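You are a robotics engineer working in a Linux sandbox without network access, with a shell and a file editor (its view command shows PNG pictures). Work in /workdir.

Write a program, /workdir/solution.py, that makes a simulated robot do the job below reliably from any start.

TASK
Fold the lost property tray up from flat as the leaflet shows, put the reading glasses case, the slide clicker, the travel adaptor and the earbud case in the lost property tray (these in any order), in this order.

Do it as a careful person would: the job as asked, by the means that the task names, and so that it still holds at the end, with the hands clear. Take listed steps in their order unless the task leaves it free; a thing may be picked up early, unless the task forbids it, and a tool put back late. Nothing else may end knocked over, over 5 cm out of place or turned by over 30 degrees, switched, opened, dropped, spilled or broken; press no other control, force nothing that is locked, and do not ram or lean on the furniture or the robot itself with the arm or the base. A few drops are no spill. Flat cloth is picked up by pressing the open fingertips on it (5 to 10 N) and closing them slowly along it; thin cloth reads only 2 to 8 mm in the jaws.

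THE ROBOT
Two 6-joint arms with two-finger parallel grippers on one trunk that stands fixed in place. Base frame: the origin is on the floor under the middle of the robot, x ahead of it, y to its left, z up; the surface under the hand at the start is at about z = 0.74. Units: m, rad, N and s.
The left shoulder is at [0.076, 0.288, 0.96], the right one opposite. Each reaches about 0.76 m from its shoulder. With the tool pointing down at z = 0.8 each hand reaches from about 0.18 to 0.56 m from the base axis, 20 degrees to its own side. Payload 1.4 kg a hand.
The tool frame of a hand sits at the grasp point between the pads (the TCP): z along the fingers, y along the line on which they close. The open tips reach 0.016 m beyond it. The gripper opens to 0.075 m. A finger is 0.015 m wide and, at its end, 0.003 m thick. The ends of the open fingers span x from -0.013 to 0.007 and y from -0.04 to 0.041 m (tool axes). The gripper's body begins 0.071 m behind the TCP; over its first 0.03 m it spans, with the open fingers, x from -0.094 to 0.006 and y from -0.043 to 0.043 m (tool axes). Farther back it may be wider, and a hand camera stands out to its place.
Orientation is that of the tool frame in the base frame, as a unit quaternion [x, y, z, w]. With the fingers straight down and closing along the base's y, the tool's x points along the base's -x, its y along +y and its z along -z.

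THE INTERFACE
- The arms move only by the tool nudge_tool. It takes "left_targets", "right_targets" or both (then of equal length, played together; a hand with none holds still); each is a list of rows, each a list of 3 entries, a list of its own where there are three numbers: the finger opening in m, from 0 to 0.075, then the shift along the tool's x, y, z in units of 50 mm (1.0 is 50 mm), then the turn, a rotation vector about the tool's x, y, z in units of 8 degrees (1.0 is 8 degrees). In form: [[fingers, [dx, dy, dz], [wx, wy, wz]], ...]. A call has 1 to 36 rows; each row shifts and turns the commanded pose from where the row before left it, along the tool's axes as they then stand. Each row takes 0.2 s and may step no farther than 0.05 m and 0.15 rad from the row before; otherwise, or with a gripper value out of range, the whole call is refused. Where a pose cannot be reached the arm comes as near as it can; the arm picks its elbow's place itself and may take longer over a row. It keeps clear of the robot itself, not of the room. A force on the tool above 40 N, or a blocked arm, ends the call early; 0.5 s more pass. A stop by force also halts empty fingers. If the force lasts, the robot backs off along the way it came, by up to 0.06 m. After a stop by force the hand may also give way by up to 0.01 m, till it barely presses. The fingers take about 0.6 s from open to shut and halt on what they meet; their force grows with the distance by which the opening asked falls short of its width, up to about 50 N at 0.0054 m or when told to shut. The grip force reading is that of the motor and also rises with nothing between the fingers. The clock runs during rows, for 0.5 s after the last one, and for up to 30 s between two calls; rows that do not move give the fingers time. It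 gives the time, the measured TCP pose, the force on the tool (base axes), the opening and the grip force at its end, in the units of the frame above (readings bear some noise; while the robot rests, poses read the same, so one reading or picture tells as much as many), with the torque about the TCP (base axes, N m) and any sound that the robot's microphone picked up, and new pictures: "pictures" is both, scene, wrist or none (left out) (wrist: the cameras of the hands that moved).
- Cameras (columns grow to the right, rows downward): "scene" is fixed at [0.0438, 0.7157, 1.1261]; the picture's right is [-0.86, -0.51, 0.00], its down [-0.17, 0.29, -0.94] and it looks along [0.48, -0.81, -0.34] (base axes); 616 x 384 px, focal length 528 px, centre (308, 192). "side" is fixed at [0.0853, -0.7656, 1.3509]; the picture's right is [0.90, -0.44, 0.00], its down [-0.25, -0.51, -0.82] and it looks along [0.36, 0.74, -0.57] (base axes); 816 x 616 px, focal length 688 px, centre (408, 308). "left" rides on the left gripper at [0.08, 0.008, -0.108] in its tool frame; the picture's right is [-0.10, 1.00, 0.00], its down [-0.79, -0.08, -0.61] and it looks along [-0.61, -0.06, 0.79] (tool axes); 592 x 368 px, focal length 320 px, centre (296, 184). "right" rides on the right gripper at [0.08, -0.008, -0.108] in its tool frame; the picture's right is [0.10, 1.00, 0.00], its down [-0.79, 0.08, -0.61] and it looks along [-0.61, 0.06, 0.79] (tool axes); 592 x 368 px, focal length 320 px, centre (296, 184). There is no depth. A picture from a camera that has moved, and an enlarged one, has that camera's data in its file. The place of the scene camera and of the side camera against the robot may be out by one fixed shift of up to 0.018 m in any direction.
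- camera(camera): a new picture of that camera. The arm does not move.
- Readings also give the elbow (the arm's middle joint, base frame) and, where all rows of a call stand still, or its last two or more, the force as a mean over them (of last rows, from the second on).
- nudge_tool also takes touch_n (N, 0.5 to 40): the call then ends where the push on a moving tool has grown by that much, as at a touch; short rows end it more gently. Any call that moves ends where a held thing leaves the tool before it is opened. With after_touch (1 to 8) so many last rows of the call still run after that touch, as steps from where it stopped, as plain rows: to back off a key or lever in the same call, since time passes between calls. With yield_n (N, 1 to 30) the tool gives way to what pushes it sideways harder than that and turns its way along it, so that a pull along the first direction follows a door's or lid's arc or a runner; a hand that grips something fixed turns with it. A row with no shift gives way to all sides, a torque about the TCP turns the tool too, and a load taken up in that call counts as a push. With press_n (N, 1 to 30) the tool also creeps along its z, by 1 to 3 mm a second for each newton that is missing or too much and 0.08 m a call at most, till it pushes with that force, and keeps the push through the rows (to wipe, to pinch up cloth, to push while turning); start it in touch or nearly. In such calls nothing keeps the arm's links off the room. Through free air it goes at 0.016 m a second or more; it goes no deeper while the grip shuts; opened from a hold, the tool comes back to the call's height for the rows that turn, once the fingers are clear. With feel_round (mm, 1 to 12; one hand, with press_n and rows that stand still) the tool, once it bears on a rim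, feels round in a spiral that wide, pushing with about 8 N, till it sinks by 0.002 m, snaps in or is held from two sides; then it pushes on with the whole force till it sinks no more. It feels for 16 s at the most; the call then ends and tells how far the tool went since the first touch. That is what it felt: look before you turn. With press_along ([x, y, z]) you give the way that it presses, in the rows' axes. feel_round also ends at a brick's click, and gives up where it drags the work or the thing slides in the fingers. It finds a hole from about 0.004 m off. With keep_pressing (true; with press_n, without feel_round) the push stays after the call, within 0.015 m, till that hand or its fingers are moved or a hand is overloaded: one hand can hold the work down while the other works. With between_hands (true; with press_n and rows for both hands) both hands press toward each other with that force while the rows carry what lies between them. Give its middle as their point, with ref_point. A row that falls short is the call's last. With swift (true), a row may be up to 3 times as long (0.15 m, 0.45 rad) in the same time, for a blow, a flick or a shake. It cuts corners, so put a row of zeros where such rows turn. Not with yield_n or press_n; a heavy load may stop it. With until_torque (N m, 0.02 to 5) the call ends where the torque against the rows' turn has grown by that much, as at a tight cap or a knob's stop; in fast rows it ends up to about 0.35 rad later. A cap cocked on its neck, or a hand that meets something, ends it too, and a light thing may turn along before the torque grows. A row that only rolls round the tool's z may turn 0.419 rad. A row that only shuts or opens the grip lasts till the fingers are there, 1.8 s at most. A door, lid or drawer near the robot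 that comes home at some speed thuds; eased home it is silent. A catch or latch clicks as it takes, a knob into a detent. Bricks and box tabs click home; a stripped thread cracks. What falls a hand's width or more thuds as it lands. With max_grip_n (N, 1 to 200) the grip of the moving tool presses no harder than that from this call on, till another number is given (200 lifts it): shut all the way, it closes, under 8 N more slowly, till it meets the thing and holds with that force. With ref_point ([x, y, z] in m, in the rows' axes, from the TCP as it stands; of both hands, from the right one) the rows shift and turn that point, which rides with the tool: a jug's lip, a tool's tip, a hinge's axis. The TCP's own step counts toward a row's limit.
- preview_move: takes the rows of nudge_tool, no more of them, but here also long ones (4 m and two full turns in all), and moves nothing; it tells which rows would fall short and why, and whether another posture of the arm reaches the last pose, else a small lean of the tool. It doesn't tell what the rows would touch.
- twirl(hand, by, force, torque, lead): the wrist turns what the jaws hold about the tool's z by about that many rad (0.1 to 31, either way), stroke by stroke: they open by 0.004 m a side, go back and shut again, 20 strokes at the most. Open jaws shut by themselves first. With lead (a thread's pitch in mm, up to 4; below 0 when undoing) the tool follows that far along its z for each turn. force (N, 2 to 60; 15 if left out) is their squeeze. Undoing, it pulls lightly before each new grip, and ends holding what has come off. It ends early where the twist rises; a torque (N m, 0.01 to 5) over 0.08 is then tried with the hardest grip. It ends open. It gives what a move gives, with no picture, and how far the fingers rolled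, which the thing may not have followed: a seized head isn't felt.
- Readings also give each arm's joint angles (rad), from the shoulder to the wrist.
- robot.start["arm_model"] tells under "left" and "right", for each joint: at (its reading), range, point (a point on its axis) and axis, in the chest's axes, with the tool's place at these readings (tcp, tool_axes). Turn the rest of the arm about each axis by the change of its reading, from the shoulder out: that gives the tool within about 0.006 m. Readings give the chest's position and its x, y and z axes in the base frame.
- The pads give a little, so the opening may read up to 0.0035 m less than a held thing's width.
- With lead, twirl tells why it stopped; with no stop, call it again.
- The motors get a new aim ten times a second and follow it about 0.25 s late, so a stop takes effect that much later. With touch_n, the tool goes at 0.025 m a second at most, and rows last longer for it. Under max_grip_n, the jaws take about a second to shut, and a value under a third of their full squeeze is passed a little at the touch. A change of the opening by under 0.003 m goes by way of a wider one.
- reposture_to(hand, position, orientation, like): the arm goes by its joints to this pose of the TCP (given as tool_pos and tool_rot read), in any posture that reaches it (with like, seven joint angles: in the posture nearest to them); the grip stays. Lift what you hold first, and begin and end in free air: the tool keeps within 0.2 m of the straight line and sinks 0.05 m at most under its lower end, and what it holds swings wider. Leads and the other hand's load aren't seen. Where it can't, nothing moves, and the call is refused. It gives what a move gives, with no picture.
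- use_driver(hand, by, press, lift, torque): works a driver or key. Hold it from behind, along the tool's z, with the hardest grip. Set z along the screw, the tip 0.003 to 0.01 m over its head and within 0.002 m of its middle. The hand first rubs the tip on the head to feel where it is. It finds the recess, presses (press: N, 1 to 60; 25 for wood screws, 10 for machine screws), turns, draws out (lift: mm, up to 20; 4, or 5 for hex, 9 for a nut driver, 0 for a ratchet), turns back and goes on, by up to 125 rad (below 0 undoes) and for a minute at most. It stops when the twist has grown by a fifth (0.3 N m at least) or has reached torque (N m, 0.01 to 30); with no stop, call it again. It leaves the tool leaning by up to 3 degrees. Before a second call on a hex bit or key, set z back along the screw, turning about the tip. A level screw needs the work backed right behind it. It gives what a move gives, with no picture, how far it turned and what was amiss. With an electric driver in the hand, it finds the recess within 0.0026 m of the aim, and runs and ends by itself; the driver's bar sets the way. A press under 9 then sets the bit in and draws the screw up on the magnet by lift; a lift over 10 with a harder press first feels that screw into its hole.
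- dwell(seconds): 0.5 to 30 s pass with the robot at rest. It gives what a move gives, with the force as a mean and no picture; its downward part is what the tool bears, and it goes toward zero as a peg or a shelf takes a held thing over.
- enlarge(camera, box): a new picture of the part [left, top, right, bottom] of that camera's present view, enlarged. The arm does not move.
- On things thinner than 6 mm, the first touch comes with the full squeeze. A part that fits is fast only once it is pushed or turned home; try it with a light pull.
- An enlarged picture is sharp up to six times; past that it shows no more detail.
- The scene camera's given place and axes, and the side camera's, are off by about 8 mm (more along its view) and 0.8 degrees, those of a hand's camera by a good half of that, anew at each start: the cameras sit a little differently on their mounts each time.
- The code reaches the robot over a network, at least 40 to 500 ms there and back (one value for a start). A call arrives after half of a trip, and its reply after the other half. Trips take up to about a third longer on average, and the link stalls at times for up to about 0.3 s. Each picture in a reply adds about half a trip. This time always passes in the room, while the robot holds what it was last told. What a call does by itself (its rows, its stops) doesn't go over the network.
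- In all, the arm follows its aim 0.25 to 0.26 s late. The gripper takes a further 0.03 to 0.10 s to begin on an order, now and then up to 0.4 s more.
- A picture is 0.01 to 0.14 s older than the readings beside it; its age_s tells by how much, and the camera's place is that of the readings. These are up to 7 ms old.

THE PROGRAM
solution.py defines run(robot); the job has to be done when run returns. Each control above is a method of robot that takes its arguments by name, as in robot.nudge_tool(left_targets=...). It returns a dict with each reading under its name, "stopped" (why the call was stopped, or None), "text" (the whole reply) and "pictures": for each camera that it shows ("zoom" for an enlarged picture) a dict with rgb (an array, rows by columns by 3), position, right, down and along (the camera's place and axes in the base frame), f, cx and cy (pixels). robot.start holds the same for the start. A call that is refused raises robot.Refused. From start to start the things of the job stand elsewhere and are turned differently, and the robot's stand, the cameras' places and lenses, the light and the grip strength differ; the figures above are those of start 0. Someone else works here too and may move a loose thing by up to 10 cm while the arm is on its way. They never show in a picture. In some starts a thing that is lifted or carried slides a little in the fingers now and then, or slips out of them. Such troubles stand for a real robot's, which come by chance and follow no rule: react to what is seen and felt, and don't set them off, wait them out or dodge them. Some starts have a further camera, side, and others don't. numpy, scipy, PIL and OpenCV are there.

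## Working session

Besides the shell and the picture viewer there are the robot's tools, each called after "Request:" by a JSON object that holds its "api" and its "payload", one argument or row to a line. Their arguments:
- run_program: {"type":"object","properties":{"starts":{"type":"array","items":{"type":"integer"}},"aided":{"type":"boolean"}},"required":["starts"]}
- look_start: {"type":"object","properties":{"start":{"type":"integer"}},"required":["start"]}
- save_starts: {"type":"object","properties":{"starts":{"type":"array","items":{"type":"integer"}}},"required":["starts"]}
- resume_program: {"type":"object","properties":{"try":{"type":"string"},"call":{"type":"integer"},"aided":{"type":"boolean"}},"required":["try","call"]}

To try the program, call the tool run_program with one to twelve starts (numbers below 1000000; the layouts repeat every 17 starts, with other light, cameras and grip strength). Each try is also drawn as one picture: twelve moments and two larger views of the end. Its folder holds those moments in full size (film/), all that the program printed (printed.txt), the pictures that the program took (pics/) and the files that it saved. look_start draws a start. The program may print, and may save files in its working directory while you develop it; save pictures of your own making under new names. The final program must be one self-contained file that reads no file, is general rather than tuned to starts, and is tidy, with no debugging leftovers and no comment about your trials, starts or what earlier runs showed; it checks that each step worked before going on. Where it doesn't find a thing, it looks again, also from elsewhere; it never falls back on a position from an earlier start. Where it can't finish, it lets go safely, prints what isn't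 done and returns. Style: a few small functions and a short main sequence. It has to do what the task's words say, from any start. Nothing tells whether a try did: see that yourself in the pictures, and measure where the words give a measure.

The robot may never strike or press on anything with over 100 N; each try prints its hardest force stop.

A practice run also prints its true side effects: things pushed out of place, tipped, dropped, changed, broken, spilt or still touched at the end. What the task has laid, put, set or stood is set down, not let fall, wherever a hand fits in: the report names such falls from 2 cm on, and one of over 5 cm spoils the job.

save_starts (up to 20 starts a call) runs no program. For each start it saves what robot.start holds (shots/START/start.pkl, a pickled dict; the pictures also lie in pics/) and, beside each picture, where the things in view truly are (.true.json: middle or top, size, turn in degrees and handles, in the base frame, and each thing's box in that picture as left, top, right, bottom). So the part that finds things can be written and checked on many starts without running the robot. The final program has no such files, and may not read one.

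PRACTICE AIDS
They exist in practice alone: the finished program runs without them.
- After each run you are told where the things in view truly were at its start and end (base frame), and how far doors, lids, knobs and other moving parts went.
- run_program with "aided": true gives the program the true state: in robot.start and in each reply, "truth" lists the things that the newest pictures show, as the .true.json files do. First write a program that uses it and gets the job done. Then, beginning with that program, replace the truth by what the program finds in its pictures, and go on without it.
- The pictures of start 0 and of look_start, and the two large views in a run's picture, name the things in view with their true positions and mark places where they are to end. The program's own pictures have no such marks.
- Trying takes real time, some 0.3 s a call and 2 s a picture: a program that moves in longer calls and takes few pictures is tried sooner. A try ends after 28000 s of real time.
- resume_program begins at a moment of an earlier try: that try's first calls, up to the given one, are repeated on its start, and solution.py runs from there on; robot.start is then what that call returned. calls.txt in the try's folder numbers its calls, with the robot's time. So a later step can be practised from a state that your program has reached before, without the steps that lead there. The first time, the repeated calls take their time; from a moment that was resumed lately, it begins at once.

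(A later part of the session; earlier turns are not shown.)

```bash
cd /workdir; ls; ls dev; wc -l dev/*.py; cat dev/b.sh; cat dev/l.sh; cat dev/core.py
```

```text
dev
pics
runs
shots
solution.py
start0
b.sh
cal1.py
cal2.py
calout.pkl
col.py
core.py
dbg.py
dims.py
dry.py
e1.py
e10.py
e11.py
e12.py
e13.py
e14.py
e15.py
e16.py
e17.py
e18.py
e19.py
e2.py
e20.py
e21.py
e22.py
e23.py
e24.py
e25.py
e26.py
e27.py
e28.py
e29.py
e3.py
e30.py
e31.py
e32.py
e33.py
e34.py
e35.py
e36.py
e4.py
e5.py
e6.py
e7.py
e8.py
e9.py
fold.py
kin.py
l.sh
lib0.py
mont.py
pair.py
reach.py
rect.py
summ.py
sv.py
t1.py
t10.py
t11.py
t2.py
t3.py
t4.py
t5.py
t6.py
t7.py
t8.py
t9.py
tips.py
top.py
trk.py
tt.py
vis.py
    14 dev/cal1.py
    35 dev/cal2.py
    24 dev/col.py
   218 dev/core.py
    59 dev/dbg.py
    14 dev/dims.py
    39 dev/dry.py
    24 dev/e1.py
    36 dev/e10.py
    23 dev/e11.py
    28 dev/e12.py
    37 dev/e13.py
    31 dev/e14.py
    25 dev/e15.py
    45 dev/e16.py
    86 dev/e17.py
    20 dev/e18.py
   111 dev/e19.py
    20 dev/e2.py
     7 dev/e20.py
    13 dev/e21.py
    35 dev/e22.py
    27 dev/e23.py
    27 dev/e24.py
    20 dev/e25.py
    21 dev/e26.py
    23 dev/e27.py
     8 dev/e28.py
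     9 dev/e29.py
    13 dev/e3.py
     9 dev/e30.py
    25 dev/e31.py
     6 dev/e32.py
    27 dev/e33.py
    21 dev/e34.py
    34 dev/e35.py
    20 dev/e36.py
    18 dev/e4.py
    17 dev/e5.py
    15 dev/e6.py
    18 dev/e7.py
    28 dev/e8.py
    29 dev/e9.py
   240 dev/fold.py
    23 dev/kin.py
    67 dev/lib0.py
    16 dev/mont.py
    14 dev/pair.py
    13 dev/reach.py
    10 dev/rect.py
    10 dev/summ.py
     5 dev/sv.py
    11 dev/t1.py
    12 dev/t10.py
    14 dev/t11.py
    36 dev/t2.py
    28 dev/t3.py
    20 dev/t4.py
     9 dev/t5.py
     8 dev/t6.py
     9 dev/t7.py
     5 dev/t8.py
    18 dev/t9.py
    44 dev/tips.py
    16 dev/top.py
    22 dev/trk.py
    15 dev/tt.py
   125 dev/vis.py
  2149 total
#!/bin/bash
cd /workdir; cat dev/vis.py dev/core.py dev/trk.py dev/dbg.py dev/fold.py dev/$1.py > solution.py; shift
for s in "$@"; do python3 dev/dry.py $s 2>&1 | tail -8 | cut -c1-200; done
#!/bin/bash
cd /workdir; R=$(ls -d runs/* | tail -1); [ -n "$3" ] && R=$(ls -d runs/*_start$3 | tail -1); echo $R; cut -c1-${W:-220} $R/log.txt; tail -5 $R/printed.txt; rm -f dev/m1.png; ls $R/z*.png >/dev/null 2>&1 && python3 dev/mont.py dev/m1.png ${1:-4} ${2:-400} $R/z*.png
DOWN=np.diag([-1.,1,-1]); JOINTS=[0,1,3,4,5,6]
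SAG=np.radians([0,0.1,0.05,0.75,1.0,0]); LAG=np.radians([0.14,0.28,0.15,0.25,0.18,0.24])
def turn(axis,a):
    x,y,z=axis; K=np.array([[0,-z,y],[z,0,-x],[-y,x,0]]); return np.eye(3)+np.sin(a)*K+(1-np.cos(a))*K@K
def rotvec(R): return Rot.from_matrix(R).as_rotvec()
def tool(yaw=0,tx=0,ty=0):
    """fingers down, camera looking along yaw, then leant so that the fingers point tx, ty degrees along x, y"""
    return rv(np.radians([ty,-tx,0]))@Rz(yaw)@DOWN
KP=np.array([76,76,76,10.5,10.5,11.]); FLEX=np.radians([0.1,0.1,0.05,0.75,1.0,0.5]); NOLOAD=np.zeros(6)
class Unreachable(Exception): pass
class Arm:
    def __init__(s,name,start):
        m=start['arm_model'][name]; s.name=name; s.side=1 if name=='left' else -1
        chest=np.array(start['chest position'])
        s.at=np.array(m['at'])[JOINTS]; s.lo,s.hi=np.array(m['range'])[JOINTS].T
        s.pts=np.array(m['point'])[JOINTS]+chest; ax=np.array(m['axis'])[JOINTS]; s.ax=ax/np.linalg.norm(ax,axis=1)[:,None]
        s.tcp=np.array(m['tcp'])+chest; s.axes=Rot.from_matrix(np.array(m['tool_axes']).T).as_matrix()
        s.err=np.zeros(12); s.read(start); s.gap=min(0.075,s.width); s.sync()
    def fk(s,q):
        R,t,P,A=np.eye(3),np.zeros(3),[],[]
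        for p,a,d in zip(s.pts,s.ax,q-s.at):
            P.append(R@p+t); A.append(R@a); r=turn(a,d); t=t+R@(p-r@p); R=R@r
        return R@s.tcp+t,R@s.axes,np.array(P),np.array(A)
    def ik(s,p,R,q):
        for _ in range(30):
            a,B,P,A=s.fk(q); e=np.r_[p-a,0.2*rotvec(R@B.T)]
            if e@e<1e-10: return q
            Jm=np.vstack([np.cross(A,a-P).T,0.2*A.T]); d=np.linalg.solve(Jm.T@Jm+1e-5*np.eye(6),Jm.T@e)
            q=q+d*min(1,0.4/np.abs(d).max())
        return None
    def sag(s,q):
        p,R,P,A=s.fk(q); tau=np.zeros(6)
        for c,m,j in(((P[1]+P[2])/2,1.4,2),((P[2]+P[3])/2,1.0,3),(P[4],0.8,4),(p+R@[-0.044,0,-0.11],0.9,6)):
            tau[:j]+=(A[:j]*np.cross(c-P[:j],[0,0,-9.8*m])).sum(1)
        return SAG*tau
    def read(s,r):
        n=s.name; s.seen=np.array(r[n+'_tool_pos']),Rot.from_quat(r[n+'_tool_rot']).as_matrix()
        q=np.array(r[n+'_joint angles'])[JOINTS]; k=s.ik(*s.seen,q); s.q=q if k is None else k
        s.width=r[n+'_finger_gap']; s.force=np.array(r[n+'_wrist_force'])
    def true(s):
        return s.fk(s.q+s.sag(s.q)+s.err[:6]-FLEX*KP*(s.qc+s.trim-s.q)*s.load.any())[:2]
    def sync(s): s.cmd=s.seen; s.qc=s.q; s.trim=np.zeros(6); s.load=NOLOAD; s.goal=s.true()
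    def torques(s,q,load):
        p,R,P,A=s.fk(q); return np.cross(A,p-P)@load[:3]+A@load[3:]
    def fine(s,path):
        """the joint path in steps that fit a row"""
        out,last,pose=[],s.qc,s.cmd
        for q,gap in path:
            for n in range(1,99):
                Q=[last+(q-last)*i/n for i in range(1,n+1)]; F=[pose]+[s.fk(k+s.trim) for k in Q]
                if all(np.linalg.norm(a[0]-b[0])<0.045 and np.linalg.norm(rotvec(a[1].T@b[1]))<0.14 for a,b in zip(F,F[1:])): break
            out+=[(k,gap) for k in Q]; last,pose=q,F[-1]
        return out
    def joints(s,p,R,q=None,margin=0.02,load=NOLOAD):
        q=s.ik(p,R,s.qc if q is None else q)
        if q is None: return None
        q=q-s.err[:6]-s.sag(q)+(1/KP+FLEX)*s.torques(q,load)
        return q if (q>s.lo+margin).all() and (q<s.hi-margin).all() else None
    def nearest(s,p,R,q,load=NOLOAD):
        """the joints that come nearest to a pose out of reach"""
        lo,hi=s.lo+0.06,s.hi-0.06; q=np.clip(q+s.err[:6]+s.sag(q),lo,hi)
        for _ in range(40):
            a,B,P,A=s.fk(q); e=np.r_[p-a,0.06*rotvec(R@B.T)]; J=np.vstack([np.cross(A,a-P).T,0.06*A.T]); pull=J.T@e
            J[:,((q<=lo)&(pull<0))|((q>=hi)&(pull>0))]=0; q=np.clip(q+np.linalg.solve(J.T@J+3e-4*np.eye(6),J.T@e),lo,hi)
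        if np.linalg.norm(e)>0.025: raise Unreachable(f'the {s.name} hand cannot reach {np.round(p,3)}')
        print('NEAR',where(),(e*1e3).round()) if np.linalg.norm(e)>0.004 else 0
        return np.clip(q-s.err[:6]-s.sag(q)+(1/KP+FLEX)*s.torques(q,load),s.lo+0.02,s.hi-0.02)
def between(a,b,f): return a[0]+f*(b[0]-a[0]),rv(f*rotvec(b[1]@a[1].T))@a[1]
STIFF=[]
class Rig:
    def __init__(s,robot):
        s.robot=robot; s.r=robot.start; s.left,s.right=s.arms=[Arm(n,robot.start) for n in('left','right')]
        s.pose=None; s.stops=0; s.ang={}; s.truth={}; s.note(s.r)
    def note(s,r):
        for t in r.get('truth',[]): s.truth[t['name'].replace('lost property tray','').strip() or 'tray']=t
    def W(s,x,y,z): return np.array([s.pose[0],s.pose[1],TABLE])+Rz(s.pose[2])@[x,y,z]
    def local(s,p): return Rz(-s.pose[2])@(p-[s.pose[0],s.pose[1],TABLE])
    def at(s,x,y,z,R,gap=None,off=(0,0,0.016),push=(0,0,0),twist=(0,0,0)):
        T=Rz(s.pose[2]); R=T@R; F=T@push; return s.W(x,y,z)-R@off,R,gap,np.r_[F,T@twist+np.cross(R@off,F)]
    def path(s,arm,ways,step,ang):
        a,g,q,la,out=arm.goal,arm.gap,arm.qc,arm.load,[]
        for w in ways:
            b=(a[0] if w[0] is None else np.array(w[0],float),a[1] if w[1] is None else w[1]); gg=g if w[2] is None else w[2]
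            lb=w[3] if len(w)>3 else NOLOAD
            n=max(1,int(np.ceil(max(np.linalg.norm(lb-la)/3.5,np.linalg.norm(lb[3:]-la[3:])/0.4,np.linalg.norm(b[0]-a[0])/step,np.linalg.norm(rotvec(b[1]@a[1].T))/ang))))
            for i in range(1,n+1):
                aim,load=between(a,b,i/n),la+(lb-la)*i/n; k=arm.joints(*aim,q,load=load); q=arm.nearest(*aim,q,load) if k is None else k
                out.append((q,gg))
            a,g,la=b,gg,lb
        return out,(a,la)
    def play(s,paths,hold=0,**kw):
        paths={a:a.fine(p) for a,p in paths.items()}; n=max(map(len,paths.values()))+hold; rows={}
        for arm,path in paths.items():
            rows[arm]=[]
            for q,g in path+path[-1:]*(n-len(path)):
                p,R=arm.cmd; arm.cmd=arm.fk(q+arm.trim)[:2]; arm.qc=q; arm.gap=g
                rows[arm].append([float(np.clip(g,0,0.075)),(R.T@(arm.cmd[0]-p)/0.05).round(6).tolist(),(rotvec(R.T@arm.cmd[1])/np.radians(8)).round(6).tolist()])
        pics=kw.pop('pictures','none')
        for i in range(0,n,36):
            before=[a.force.round().astype(int).tolist() for a in s.arms]; q0={a:a.q for a in s.arms}
            s.r=s.robot.nudge_tool(**{a.name+'_targets':r[i:i+36] for a,r in rows.items()},pictures=pics if i+36>=n else 'none',**kw); s.note(s.r)
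            for a in s.arms: a.read(s.r); STIFF.append(np.r_[a.qc+a.trim-a.q,a.torques(a.q,np.r_[a.force,s.r[a.name+'_wrist_torque']])])
            short=[k for k in s.r if 'out of reach' in k or 'short' in k]
            for k in s.r:
                if 'sound' in k or 'heard' in k: print('SOUND',k,s.r[k])
            if s.r['stopped'] or short:
                print('STOP',(s.r['stopped'] or '').split('): ')[-1][:22],where(),before,(s.r['stopped'] or '')[:0]+s.r['text'][s.r['text'].find('row'):][:12],*[s.r[k].split(':')[1][:34] for k in short])
                if 'blocked (hand' in (s.r['stopped'] or ''):
                    w=s.r['stopped'].split(); a=s.left if 'left' in w[4] else s.right; k=paths[a][min(i+int(w[3])-1,len(paths[a])-1)][0] if a in paths else a.qc; A,B=a.fk(k),a.fk(q0[a])
                    print('  LAG',round(np.linalg.norm(A[0]-B[0])*1e3),np.degrees(np.linalg.norm(rotvec(A[1].T@B[1]))).round(1),np.degrees(k-q0[a]).round())
                for a in s.arms: a.sync()
                s.stops+=1
                return False
        return True
    def go(s,plans,step=0.03,ang=0.11,**kw):
        paths={}; goals={}
        for arm,w in plans.items(): paths[arm],goals[arm]=s.path(arm,[w] if isinstance(w,tuple) else w,step,ang)
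        for arm in goals: arm.goal,arm.load=goals[arm]
        return s.play(paths,**kw)
    def swing(s,plans,**kw):
        """by the joints, through free air"""
        paths={}
        for arm,(p,R,g,*_) in plans.items():
            q=arm.joints(p,R)
            if q is None: q=arm.nearest(p,R,arm.qc)
            arm.trim=np.zeros(6); arm.load=NOLOAD; g=arm.gap if g is None else g
            paths[arm]=[(q,g)]; arm.goal=np.array(p,float),R
        return s.play(paths,**kw)
    def settle(s,arms,tol=0.001,tries=3):
        for _ in range(tries):
            todo=[a for a in arms if np.linalg.norm(a.fk(a.q)[0]-a.fk(a.qc)[0])>tol]
            if not todo: break
            for a in todo: a.trim=np.clip(a.trim+a.qc-a.q,-0.012,0.012)
            s.play({a:[(a.qc,a.gap)] for a in todo})
    def shot(s,arm):
        r=s.r if arm.name in s.r.get('pictures',{}) else s.robot.camera(camera=arm.name); s.note(r)
        pic=r['pictures'][arm.name]; pic.update(arm=arm,q=arm.q,gap=arm.width,sag=arm.sag(arm.q),tool=arm.fk(arm.q)[:2]); return pic
def hand_cam(pic,err,slack=np.zeros(6)):
    """the true tool pose and camera pose of a hand's picture"""
    p0,R0=pic['tool']; c,C=cam_of(pic); p,R=pic['arm'].fk(pic['q']+pic['sag']+err[:6]+slack)[:2]
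    return (p,R),(p+R@(R0.T@(c-p0)+err[6:9]),R@rv(err[9:])@R0.T@C)
def find_tip(rgb,uv,w=45):
    x0,y0=int(uv[0]-w),int(uv[1]-w); v=rgb[y0:y0+2*w+15,x0:x0+2*w].max(2).astype(np.float32)
    v=cv2.resize(v,None,fx=3,fy=3,interpolation=cv2.INTER_LINEAR)
    n,lab=cv2.connectedComponents((v<62).astype(np.uint8)); low=lab[-1][lab[-1]>0]
    if not len(low): return None
    ys,xs=np.nonzero(lab==np.bincount(low).argmax()); top=ys.min()
    if top<9 or top>len(v)-30 or np.ptp(xs[ys<top+24])>45: return None
    cx=int(xs[ys<top+9].mean()); col=v[top-9:top+15,cx]; mid=(col[0]+col[-1])/2
    y=top-9+np.interp(-mid,-np.minimum.accumulate(col),np.arange(24))
    return np.array([x0+(xs[(ys>y+3)&(ys<y+9)].mean()-1)/3,y0+(y-1)/3])
def tip_marks(pics):
    out=[]
    for sg in(1,-1):
        P=np.array([0.0055,sg*(pics[0]['gap']/2+0.0015),0.0155]); p,R=pics[0]['tool']
        T=find_tip(np.percentile([k['rgb'] for k in pics],65,axis=0),proj(pics[0],cam_of(pics[0]),p+R@P))
        if T is not None and np.isfinite(T).all(): out.append((P,T))
    return out
def coarse_blank(pics,ang={},cams=None):
    cell=0.005; X,Y=np.meshgrid(np.arange(0,0.95,cell),np.arange(-0.65,0.65,cell),indexing='ij')
    Rs,ts=frames(np.zeros(3),ang); polys=[PANELS[k][3]@R.T+t for k,R,t in zip(NAMES,Rs,ts)]
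    P=np.stack([X,Y,0*X+np.vstack(polys)[:,2].mean()*0.6+0.4*TABLE],-1); vote=np.zeros(X.shape,np.float32)
    for pic in pics:
        card,table=classify(pic)[:2]; cam=hand_cam(pic,pic['err'])[1] if 'err' in pic else cam_of(pic); uv=proj(pic,cam,P).astype(np.float32)
        vote+=cv2.remap(card.astype(np.float32)-table,uv[...,0],uv[...,1],cv2.INTER_LINEAR)*((P-cam[0])@cam[1][:,2]>0.05)
    best=(-1e9,)
    for psi in range(-90,90,2):
        m=np.zeros((121,121),np.uint8)
        for k in polys: cv2.fillPoly(m,[((k@Rz(psi).T)[:,1::-1]/cell+60).round().astype(np.int32)],1)
        t=2*m.astype(np.float32)-cv2.dilate(m,np.ones((13,13),np.uint8))
        _,v,_,(j,i)=cv2.minMaxLoc(cv2.filter2D(vote,-1,t,borderType=cv2.BORDER_CONSTANT)); best=max(best,(v,X[i,j],Y[i,j],psi))
    return np.array(best[1:],float)
ERR_SD=np.r_[.008,.015,.015,.05,.035,.035,[.005]*3,[.009]*3]; SLACK_SD=np.radians([.15,.1,.1,.3,.3,.25])
def calibrate(g,pics):
    marks={a:tip_marks([p for p in pics if p['arm'] is a]) for a in g.arms}
    def part(x,p): i=3+12*g.arms.index(p['arm']); return x[i:i+12]
    def model(x):
        return (*frames(x[:3],{}),[hand_cam(p,part(x,p),x[27+6*i:33+6*i] if len(x)>27 else 0)[1] for i,p in enumerate(pics)])
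    def extra(x):
        out=[]
        for a in g.arms:
            p=next(k for k in pics if k['arm'] is a); (t,R),cam=hand_cam(p,part(x,p))
            out+=[(proj(p,cam,t+R@P)-uv)/0.7 for P,uv in marks[a]]
        return np.concatenate(out+[[]])
    sd=np.r_[.02,.02,4,ERR_SD,ERR_SD]; x0=np.r_[g.pose,np.zeros(24)]
    x,info=fit(pics,model,x0,sd,(45,45,30,20,12),extra=extra)
    pad=np.zeros(6*len(pics))
    x,info=fit(pics,model,np.r_[x,pad],np.r_[sd,np.tile(SLACK_SD,len(pics))],(8,4),np.r_[x0,pad],extra)
    g.pose=x[:3]
    for i,a in enumerate(g.arms): a.err=x[3+12*i:15+12*i]; a.goal=a.true()
    print('CAL',g.pose,info['inl'],info['tot'],round(info['rms'],2),[len(m) for m in marks.values()])
    learn_looks(g.arms,pics,*model(x))
def learn_looks(arms,pics,Rs,ts,cams):
    """the card's tint in each hand's camera, and the part of its picture that the open gripper fills"""
    for a in arms:
        mine=[(p,c) for p,c in zip(pics,cams) if p['arm'] is a]
        a.tint=np.median(np.concatenate([np.dstack(tints(p['rgb'])[:2])[(cover(p,c,Rs,ts)>0)&classify(p)[0]] for p,c in mine]),axis=0)
        a.blind=cv2.dilate((np.max([tints(p['rgb'])[2] for p,_ in mine],axis=0)<100).astype(np.uint8),np.ones((9,9),np.uint8))>0
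def view(arm,target,dist,yaw,lean):
    """tool pose whose camera, lean degrees off straight down, has target in the clear part of its picture"""
    R=Rz(yaw)@rv([0,np.radians(20-lean),0])@DOWN
    return np.array(target)-R@(np.array([0.08,0,-0.108])+dist*np.array([-np.sin(0.35),0,np.cos(0.35)])),R,0.075
def home(arm): return np.array([0.27,0.3*arm.side,0.96]),DOWN,0.075
def reachable_view(arm,target,dist,yaw,leans):
    for d in(dist,dist-0.03,dist-0.06):
        for lean in leans:
            v=view(arm,target,d,yaw,lean)
            if v[0][2]>TABLE+0.1 and v[0][0]>0.17 and arm.joints(*v[:2],arm.at,0.08) is not None: return v
def survey(g):
    g.pose=coarse_blank(list(g.robot.start['pictures'].values()))
    g.swing({a:home(a) for a in g.arms}); pics=[]
    for a in g.arms:
        for x,y,dist,yaw in((0,0.13,0.34,-5),(0,0.05,0.33,-45),(0,0.1,0.3,-85),(-0.03,0.17,0.26,-45),(0.04,0.17,0.26,10)):
            v=reachable_view(a,g.W(x,y*a.side,0),dist,yaw*a.side,(10,20,30,40,50))
            if v: g.swing({a:v},hold=2,pictures='wrist'); pics.append(g.shot(a))
        g.swing({a:home(a)})
    g.calpics=pics
    return calibrate(g,pics)
```

```bash
cd /workdir; cat dev/fold.py
```

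```text
sin=lambda a:np.sin(np.radians(a)); cos=lambda a:np.cos(np.radians(a))
UP=np.array([0,0,1.])
def rise(g,A,dz,**kw): g.go({A:(A.goal[0]+[0,0,dz],A.goal[1],None)},**kw)
def tip(g,A,off):
    p,R=A.true(); return g.local(p+R@np.array(off))
class Edge:
    def __init__(s,g,A,hinge,out,key,pitch=0):
        s.pitch=rv([0,np.radians(pitch),0]); s.L=[]
        s.g,s.A,s.hinge,s.out,s.key=g,A,np.array([*hinge,0]),np.array([*out,0.]),key
        s.yaw=-90*A.side if out[0] else 0; s.inner=-np.sign(tool(s.yaw)[:,1]@s.out)
    def __call__(s,d,z,roll,gap,w=None,down=0,M=0,inw=0):
        return s.g.at(*(s.hinge-d*s.out+z*UP),tool(s.yaw,*roll*s.out[:2])@s.pitch,gap,(0.005,s.inner*(gap if w is None else w)/2,0.016),-inw*s.out-down*UP,M*np.cross(s.out,UP))
    def depth(s): return (s.hinge-tip(s.g,s.A,(0,s.inner*s.A.width/2,0.016)))@s.out
    def roll(s): return np.degrees(np.arcsin((s.A.true()[1]@s.pitch.T)[:,2]@Rz(s.g.pose[2])@s.out))
    def brief(s): return brief(s.g,s.A,s.key)
def B(P):
    A=P.A; return f"{ang(P.g,P.key):.0f}/{A.width*1e3:.0f}/{P.g.r[A.name+'_grip_force']:.0f}"
def step(P,w,**kw):
    ok=P.g.go({P.A:w},**kw); anchor(P); return ok
def seize(P,rest,spans,d=0.008,N=21):
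    """one fingertip against the crease, the other pad against the free edge"""
    g,A=P.g,P.A; flat=rest<4; r0=-4 if flat else 0; w0=min(0.075,spans[0]+0.018); z=0.018+0.053*sin(max(rest,0)); P.r=0; stops=g.stops
    g.swing({A:P(d,z+0.05,r0+5,w0)},max_grip_n=200); step(P,P(d,z,r0,w0),hold=1); g.settle([A]); step(P,P(d,0.008,r0,w0))
    step(P,P(d,0.004,r0,w0,down=8,M=-0.25*flat),step=0.01); step(P,lean(P,0,w0,N,0.016 if flat else 0.003))
    for span in spans:
        if g.stops>stops: return False
        ws=np.linspace(A.gap,span-0.0048,int((A.gap-span+0.0048)/0.0033)+1)[1:]
        step(P,[lean(P,0,w,N,0.22*w if flat else 0.003,w=w) for w in ws],hold=2); P.L.append(B(P))
        if g.r[A.name+'_grip_force']>7: break
    step(P,lean(P,0,0,N,0.008 if flat else 0),hold=2,max_grip_n=15); P.L.append(B(P))
    return g.stops==stops and (rest>20 or A.width>spans[-1]-0.007)
def roll(P,top,least,stride=10,N=21):
    g,A=P.g,P.A; R=P.base[1]
    while P.r<top:
        rs=np.minimum(P.r+np.arange(2.5,stride+1,2.5),top); P.r=r=rs[-1]; P.base=P.base[0],R
        ok=step(P,[lean(P,k,0,N-min(k/4,9),-0.005-0.0002*k,1,w=A.width) for k in np.unique(rs)],ang=0.08,hold=1,max_grip_n=15+r/100); P.L.append(B(P))
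        if not ok or A.width<least: return False
    return True
def release(P):
    g,A=P.g,P.A; anchor(P); r=max(P.roll(),0)
    step(P,lean(P,-r*0.3,0.075,min(12,-A.load[2]),w=0.07),ang=0.13,hold=1,max_grip_n=200); step(P,lean(P,-r*0.4,0.075,3))
    g.go({A:(A.goal[0]+[0,0,0.06],A.goal[1],0.075)}); print(P.key,A.name[0],*P.L); P.L=[]
def overfold(P,top):
    g,A=P.g,P.A
    for _ in range(5):
        if not 0.008<A.width<0.045: break
        step(P,lean(P,0,0,12,-0.005,w=max(A.width-0.006,0)),hold=2,max_grip_n=26); P.L.append('c'+B(P))
    if not 0.001<A.width<0.008: return release(P)
    P.L+=crease(P,P.roll(),top); g.go({A:P(0.02,0.012,-5,0.05)},hold=2,max_grip_n=200); rise(g,A,0.06); print(P.key,A.name[0],*P.L); P.L=[]
def crease(P,r,top):
    g,A=P.g,P.A
    L=[]
    while r<top:
        anchor(P); step=min(16,top-r); r+=step
        base=P.base[0]; P.base=base,P(0,0,r-step,0)[1]
        g.go({A:lean(P,step,0,12,-0.042-0.00035*r)},max_grip_n=200,ang=0.07); L.append(B(P))
    anchor(P); P.base=P.base[0],P(0,0,r,0)[1]
    g.go({A:[lean(P,10-r,0,8,-0.02),lean(P,-10-r,0,4)]}); L.append(B(P))
    return L
class Failed(Exception): pass
def photo(g,A,w):
    g.swing({A:w},hold=2,pictures='wrist'); pic=g.shot(A); pic['err']=A.err; return pic
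def overview(g,A,x=0):
    for dist,lean in((0.31,45),(0.29,38),(0.27,30),(0.24,22)):
        for yaw in(-90,-75,-60,-40):
            w=view(A,g.W(x,0.15*A.side,0.02),dist,g.pose[2]+yaw*A.side,lean)
            if A.joints(*w[:2],A.at,0.08) is not None: return photo(g,A,w)
    return photo(g,A,home(A))
def observe(g,pics,joints=(),guesses=((),)):
    miss,pose,ang=refine(pics,g.pose,g.ang,joints,guesses)[:3]
    if miss>0.07:
        m,p,a=refine(pics,coarse_blank(pics,g.ang),g.ang,joints,guesses,reaches=(45,30,18,9,4))[:3]; print('SEARCH',round(miss,3),round(m,3))
        if m<miss: miss,pose,ang=m,p,a
    g.pose,g.ang=pose,ang; keepshots(g,pics)
    return miss
def glance(P,joint,guesses):
    g,A=P.g,P.A; wide=overview(g,A,P.hinge[0]/2); observe(g,[wide],[joint],[(k,) for k in guesses]); rest=g.ang[joint]
    w=P(0.016,0.03+0.053*sin(max(rest,0)),0,0.075)
    if A.joints(*w[:2]) is None or rest>64: return rest
    g.swing({A:P(0.03,0.08,6,0.075)})
    miss=observe(g,[wide,photo(g,A,w)],[joint],[(rest,)]); rest=g.ang[joint]
    if DEBUG or abs(rest-ang(g,P.key))>5 or miss>0.04: print(f'  seen {rest:.1f}/{ang(g,P.key):.1f} miss {miss:.3f}',g.pose.round(3),state(g).split('|')[1][:15])
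    return rest
def finger(g,A,x,y,z,push=0):
    """the shut fingertips on a point of the tray, leant away from the shoulder as far as the reach asks"""
    p=g.W(x,y,z); way=(p-A.pts[1])[:2]; far=np.linalg.norm(way); tilt=np.clip(200*(far-0.38),0,35)*way/far
    R=tool(-15*A.side,tilt[0],tilt[1]-8*A.side); return p-R@[0,0,0.016],R,0.004,np.r_[0,0,-push,0,0,0]
def drag(g,target):
    """slides the tray under the fingertips of both hands"""
    start=g.pose.copy(); d=target-start; x=np.clip(0.42-start[0],-0.055,0); spot={A:(x,0.1*A.side) for A in g.arms}
    g.swing({A:finger(g,A,*spot[A],0.1) for A in g.arms},max_grip_n=200)
    g.go({A:[finger(g,A,*spot[A],0.012),finger(g,A,*spot[A],0.003,9)] for A in g.arms},step=0.02)
    spot={A:tip(g,A,(0,0,0.016)) for A in g.arms}; n=int(np.ceil(max(np.linalg.norm(d[:2])/0.025,abs(d[2])/8))); bias={A:np.zeros(6) for A in g.arms}
    for i in range(1,n+1):
        g.pose=start+d*i/n; follow(g,{A:finger(g,A,*spot[A],9) for A in g.arms},bias,0.005 if i==n else 0.012,8)
    g.go({A:(*A.true(),None) for A in g.arms}); g.go({A:(A.goal[0]+[0,0,0.09],A.goal[1],None) for A in g.arms}); g.swing({A:home(A) for A in g.arms})
def centre(g,A,x,slack=0.011):
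    for _ in range(3):
        target=np.array([x,np.clip(g.pose[1],-0.04,0.04),0])
        if (np.abs(target-g.pose)<[slack,0.02,5]).all(): return
        g.swing({A:home(A)}); drag(g,target); observe(g,[overview(g,A)]); print('drag',target,g.pose.round(3))
    if abs(target[0]-g.pose[0])>slack+0.003: raise Failed('drag')
def wall(g,A,a):
    P,Q=[Edge(g,H,(a*0.0765,0.095*H.side),(a,0),'F' if a>0 else 'N',-15 if a>0 else -25) for H in(A,g.arms[A is g.left])]; x=0.385 if a>0 else 0.408
    for i in range(12):
        centre(g,A,x,0.015); rest=glance(P,('wall',a),(0,15,30,50,75)); top=62 if a>0 else 48
        if rest>64: print(P.key,'done',rest); return
        if abs(g.pose[0]-x)>0.02: continue
        while top>30 and A.joints(*P(0,0.003,top,0)[:2],load=P(0,0.003,top,0,0,14,0.7)[3]) is None: top-=2
        if rest<9:
            rise(g,A,0.05); lifted=seize(Q,0,[0.0528]) and roll(Q,9,0.044); held=lifted and seize(P,9,[0.0524]); release(Q); g.swing({Q.A:home(Q.A)})
            if not lifted: continue
        else: held=seize(P,rest,[0.0528*cos(rest)+0.001])
        if held: roll(P,top,0.044 if rest<20 else 0.02)
        overfold(P,top) if held and rest>20 else release(P)
    raise Failed('wall')
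def prebend(g,A):
    b=A.side; k='L' if b>0 else 'R'; P=Edge(g,A,(0,b*0.1763),(0,b),'i'+k)
    for i in range(10):
        glance(P,('inner',b),(0,12))
        if g.ang['inner',b]+g.ang.get(('top',b),0)>6.5: break
        if seize(P,0,[0.0597,0.053],0.007): roll(P,42,0.044,21)
        release(P)
    else: raise Failed('prebend')
    rise(g,A,0.06); g.swing({A:home(A)})
def hold(g,B,x,y,n,lean=28):
    H=lambda z,n=0:g.at(x,y,z,tool(0,12,-lean*B.side),0.004,push=(0,0,-n))
    g.swing({B:H(0.1)}); g.go({B:H(0.014)}); g.go({B:H(0.004,5)},step=0.005); f=B.force.round(); z=tip(g,B,(0,0,0.016))[2]
    ok=g.go({B:(*B.true(),None,H(0,n)[3])}); return ok
def unhold(g,B):
    g.go({B:(*B.true(),None)}); rise(g,B,0.1); g.swing({a:home(a) for a in g.arms})
def ear(g,A,a,top=152):
    b=A.side; key='e'+('F' if a>0 else 'N')+('L' if b>0 else 'R'); w=max(g.ang['wall',a],50); l=0.055; start=g.ang.get(('ear',a,b),0)
    def P(phi,gap,z=0.03,out=0):
        yaw=b*(90-phi) if a<0 else -b*(90-phi)
        return g.at(a*(0.0765+out-l*sin(phi)),b*(0.12+l*cos(phi)),z,tool(np.clip(yaw*b,-100,78)*b),gap)
    out=0.038*cos(w)/sin(w); g.swing({A:P(start,0.05,0.12,out)}); phi=start+8
    ok=g.go({A:P(start,0.05,0.03,out)},hold=1) and g.go({A:P(phi,0,0.03,out/2)},hold=4) and 0.001<A.width<0.007; L=[brief(g,A,key)]
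    if ok:
        g.go({A:[P(p,0) for p in np.linspace(phi,top,9)[1:]]},ang=0.13); L.append(brief(g,A,key)); phi=88; g.ang['ear',a,b]=75
        g.go({A:[P(p,0) for p in(130,110,88)]},ang=0.13)
    g.go({A:P(phi,0.03,0.03,out/2)},hold=1); g.go({A:P(phi,0.03,0.11)})
    print(key,' '.join(L),'->',ang(g,key)); return ok
def follow(g,aims,bias,tol=0.0025,tries=3,cap=10):
    """to the aims, pushing more or less till the hands are there; bias keeps the extra push"""
    for k in range(tries):
        was={A:A.true()[0] for A in aims}; g.go({A:(p,R,gap,load+bias[A]) for A,(p,R,gap,load) in aims.items()},step=0.015); done=True
        for A,w in aims.items():
            now=A.true()[0]; miss=w[0]-now; far=np.linalg.norm(miss); t,_,P,X=A.fk(A.q); J=np.cross(X,t-P).T
            if far<tol: continue
            gain=max(0.8,0.008/far) if np.linalg.norm(now-was[A])<0.0015 else 0.8; done=False
            bias[A][:3]=np.clip(bias[A][:3]+gain*np.linalg.solve(J/KP@J.T,miss),-cap,cap)
        if done: break
    if DEBUG: print('   follow',k,[(bias[A][:3].round(1).tolist(),((w[0]-A.true()[0])*1e3).round().tolist()) for A,w in aims.items()])
    return done
DEBUG=0
class End:
    """poses at one end of the tray, in mm outward from the outer wall's crease and up from the table"""
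    def __init__(s,g,A): s.g,s.A,s.b=g,A,A.side; s.ks=[k+('L' if A.side>0 else 'R') for k in'oti']; s.bias={A:np.zeros(6)}; s.pitch=0; s.stops=g.stops
    def __call__(s,u,z,lean,gap,inw=0,down=0,M=0,x=0):
        b=s.b; return s.g.at(x,b*(0.1233+u/1e3),z/1e3,tool(0,0,-b*lean)@rv([0,-np.radians(s.pitch),0]),gap/1e3,(0,b*gap/2e3,0.016),(0,-b*inw,-down),(b*M,0,0))
    def log(s,k=''):
        g,A,b=s.g,s.A,s.b; q=tip(g,A,(0,b*A.width/2,0.016))*1e3; f=Rz(-g.pose[2])@s.bias[A][:3]; lean=np.degrees(np.arcsin(b*A.true()[1][2,1]*-1))
        d=g.local(np.array(g.truth['tray']['centre']))*1e3
        print(f' {k} ({b*q[1]-123.3:.0f},{q[2]:.0f},{lean:.0f}) g{A.width*1e3:.0f} b({-b*f[1]:.0f},{-f[2]:.0f})',*[round(ang(g,k)) for k in s.ks],'|',*[round(ang(g,k)) for k in('F','N','eF'+s.ks[0][1],'eN'+s.ks[0][1])],f'y{b*d[1]:.0f}')
    def run(s,*ways,tol=0.004,tries=3,cap=4,log=1):
        for w in ways:
            follow(s.g,{s.A:s(*w)},s.bias,tol,tries,cap)
            if log or w is ways[-1]: s.g.robot.n+=0; s.g.note(s.g.robot.camera(camera='scene')) if PEEK else 0; s.log(tuple(int(k) for k in w[:2]))
    def zoom(s,name): zoom(s.g,s.g.W(0,0.13*s.b,0.05),0.15,name,'side' if s.b<0 else 'scene')
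PEEK=0
def chain(outer,top,inner,s):
    a=np.radians(np.cumsum([outer,top,inner])); l=np.array([53,6.7,s]); return l@np.cos(a),1.5+l@np.sin(a),90-np.degrees(a[2])
def raise_end(g,A):
    E=End(g,A)
    g.swing({A:E(135,70,40,40)},hold=1,pictures='both',max_grip_n=200); g.go({A:[E(126,15,40,40),E(122,5,40,40)]},step=0.015)
    E.run((118,3.5,40,40),(104,3.5,40,40,1),(94,10,40,40,2,-1),cap=2,log=0); E.pitch=14
    E.run((82,15,40,36,2,-1),(73,17,40,24,2,-1),cap=2,log=0)
    g.go({A:E(73,17,40,0,2)[:3]+(E(73,17,40,0,2)[3]+E.bias[A],)},hold=3); E.log('clamp')
    if not 0.001<A.width<0.008: return False
    def way(o,t,i,across,along,M=0.05): return (*chain(o,t,i,16),0,across*sin(o)+along*cos(o),along*sin(o)-across*cos(o),M)
    E.run(way(30,8,22,1.5,0),way(55,8,20,2,0),way(78,8,20,2.5,0),log=0)
    E.run(way(92,12,18,6,2,0),way(92,28,18,8,4,0),way(72,48,18,2,9),way(50,70,18,-1,10),way(30,90,18,-2,8),cap=2,tries=2)
    E.bias[A][:]=0; u,z,lean=chain(45,45,12,16); E.run((u,z,lean,0),tries=1)
    g.go({A:E(u+12,z,lean,24)},hold=1); g.go({A:E(u+12,z+60,lean,24)}); E.log('free')
    return True
def roll_end(g,A):
    E=End(g,A); b=A.side; E.pitch=10
    g.go({A:[E(125,105,25,46),E(120,28,58,46)]})
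    W=lambda u,z,lean,gap,H,V,M:(u,z,lean,gap,H,V,M+(V*u-H*z)/1e3)
    E.run((84,27,58,46),W(47,36,58,46,1.5,1,0.09),W(21,35,58,45,3.5,0.5,0.19),W(12,39,43,44,4.5,1.5,0.27),W(5,38,25,42,5,5,0.33))
    if b<0: E.zoom('over')
    E.run(W(3,31,11,39,4,8,0.35),W(2,20,3,36,3,9,0.35),W(2,13,0,30,2,7,0.35))
    if b<0: E.zoom('down')
    E.run(W(2,12,0,18,2,5,0.35),tries=1); g.go({A:E(*W(2,12,0,0,2,5,0.35))},hold=4,max_grip_n=25); E.log('pinch')
    g.go({A:E(*W(2,10,0,0,2,14,0.35))},hold=2); E.log('press')
    g.go({A:E(12,14,0,34)},hold=2,max_grip_n=200); E.log('open'); g.go({A:E(12,120,0,34)},hold=1,pictures='both'); print(state(g)); E.zoom('done')
def look(g,A,joints,guesses):
    miss=observe(g,[overview(g,A)],joints,guesses); g.swing({A:home(A)})
    print('look',round(miss,3),g.pose.round(3),[round(g.ang[j]) for j in joints],state(g).split('|')[1][:15])
def ears(g):
    L,R=g.arms
    for A,B in((L,R),(R,L)):
        keys=[('ear',a,A.side) for a in(-1,1)]
        for _ in range(5):
            centre(g,A,0.405,0.02); look(g,A,keys,[(i,j) for i in(0,75) for j in(0,75)]); todo=[k for k in keys if g.ang[k]<62]
            if not todo: break
            stops=g.stops; hold(g,B,0,0.07*B.side,13)
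            for k in todo:
                if g.stops>stops or not ear(g,A,k[1]): break
            unhold(g,B)
        else: raise Failed('ears')
def ends(g):
    L,R=g.arms
    for A,B in((L,R),(R,L)):
        keys=[(k,A.side) for k in('outer','top','inner')]
        look(g,A,keys,[(0,0,10)]); hold(g,B,0,0.06*B.side,19)
        try: raise_end(g,A) and roll_end(g,A)
        except Unreachable as e: print(e)
        unhold(g,B); look(g,A,keys,[(0,0,10),(45,0,15),(45,40,45),(90,90,90)]); print(state(g))
def anchor(P):
    p,R=P.A.true(); P.base=p+R@[0.005,P.inner*P.A.width/2,0.016],R; P.w=P.A.width
def lean(P,roll,gap,down,at=0,inw=0,w=None,shift=0):
    """from the anchored pose: rolled about the inner tip, pressing at a point that far outside it"""
    out=Rz(P.g.pose[2])@P.out; axis=np.cross(out,UP); I,R0=P.base; R=rv(axis*np.radians(roll))@R0
    off=np.array([0.005,P.inner*(P.w if w is None else w)/2,0.016]); F=-inw*out-down*UP
    return I+shift*out-R@off,R,gap,np.r_[F,np.cross(R@off+at*out,F)]
def flatten(g,top=164):
    """both long walls pushed over from outside, one by each hand, so that they spring back upright"""
    bias={A:np.zeros(6) for A in g.arms}
    def P(A,th,clear=0,F=0,up=0,s=0.04):
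        a=A.side; clear+=0.0015; x=0.0765+s*cos(th)+clear*sin(th); z=0.0015+s*sin(th)-clear*cos(th)+up
        return g.at(a*x,0.012*a,z,tool(0,12 if a>0 else 22,-28*a),0.002,(0.0075*a,0,0.016),push=(-a*F*sin(th),0,F*cos(th)))
    g.swing({A:P(A,75,0.025,up=0.07) for A in g.arms}); g.go({A:P(A,75,0.018) for A in g.arms})
    for th in(90,105,120,135,150,top):
        follow(g,{A:P(A,th,0,0.13*(min(th,140)-75)) for A in g.arms},bias,0.004 if th<top else 0.0025,4,12); g.note(g.robot.camera(camera='scene'))
        print(' flat',th,round(ang(g,'F')),round(ang(g,'N')),[((Rz(-g.pose[2])@bias[A][:3]).round().tolist(),((tip(g,A,(0.0075*A.side,0,0.016))-g.local(P(A,th)[0]+P(A,th)[1]@[0.0075*A.side,0,0.016]))*1e3).round().tolist()) for A in g.arms],state(g).split('|')[1])
    zoom(g,g.W(0,0,0.04),0.25,'flat','scene')
    for th in(135,105): g.go({A:P(A,th,0,0.13*(th-90)) for A in g.arms})
    g.go({A:[P(A,85,0.015),P(A,85,0.02,up=0.07)] for A in g.arms}); g.swing({A:home(A) for A in g.arms})
```

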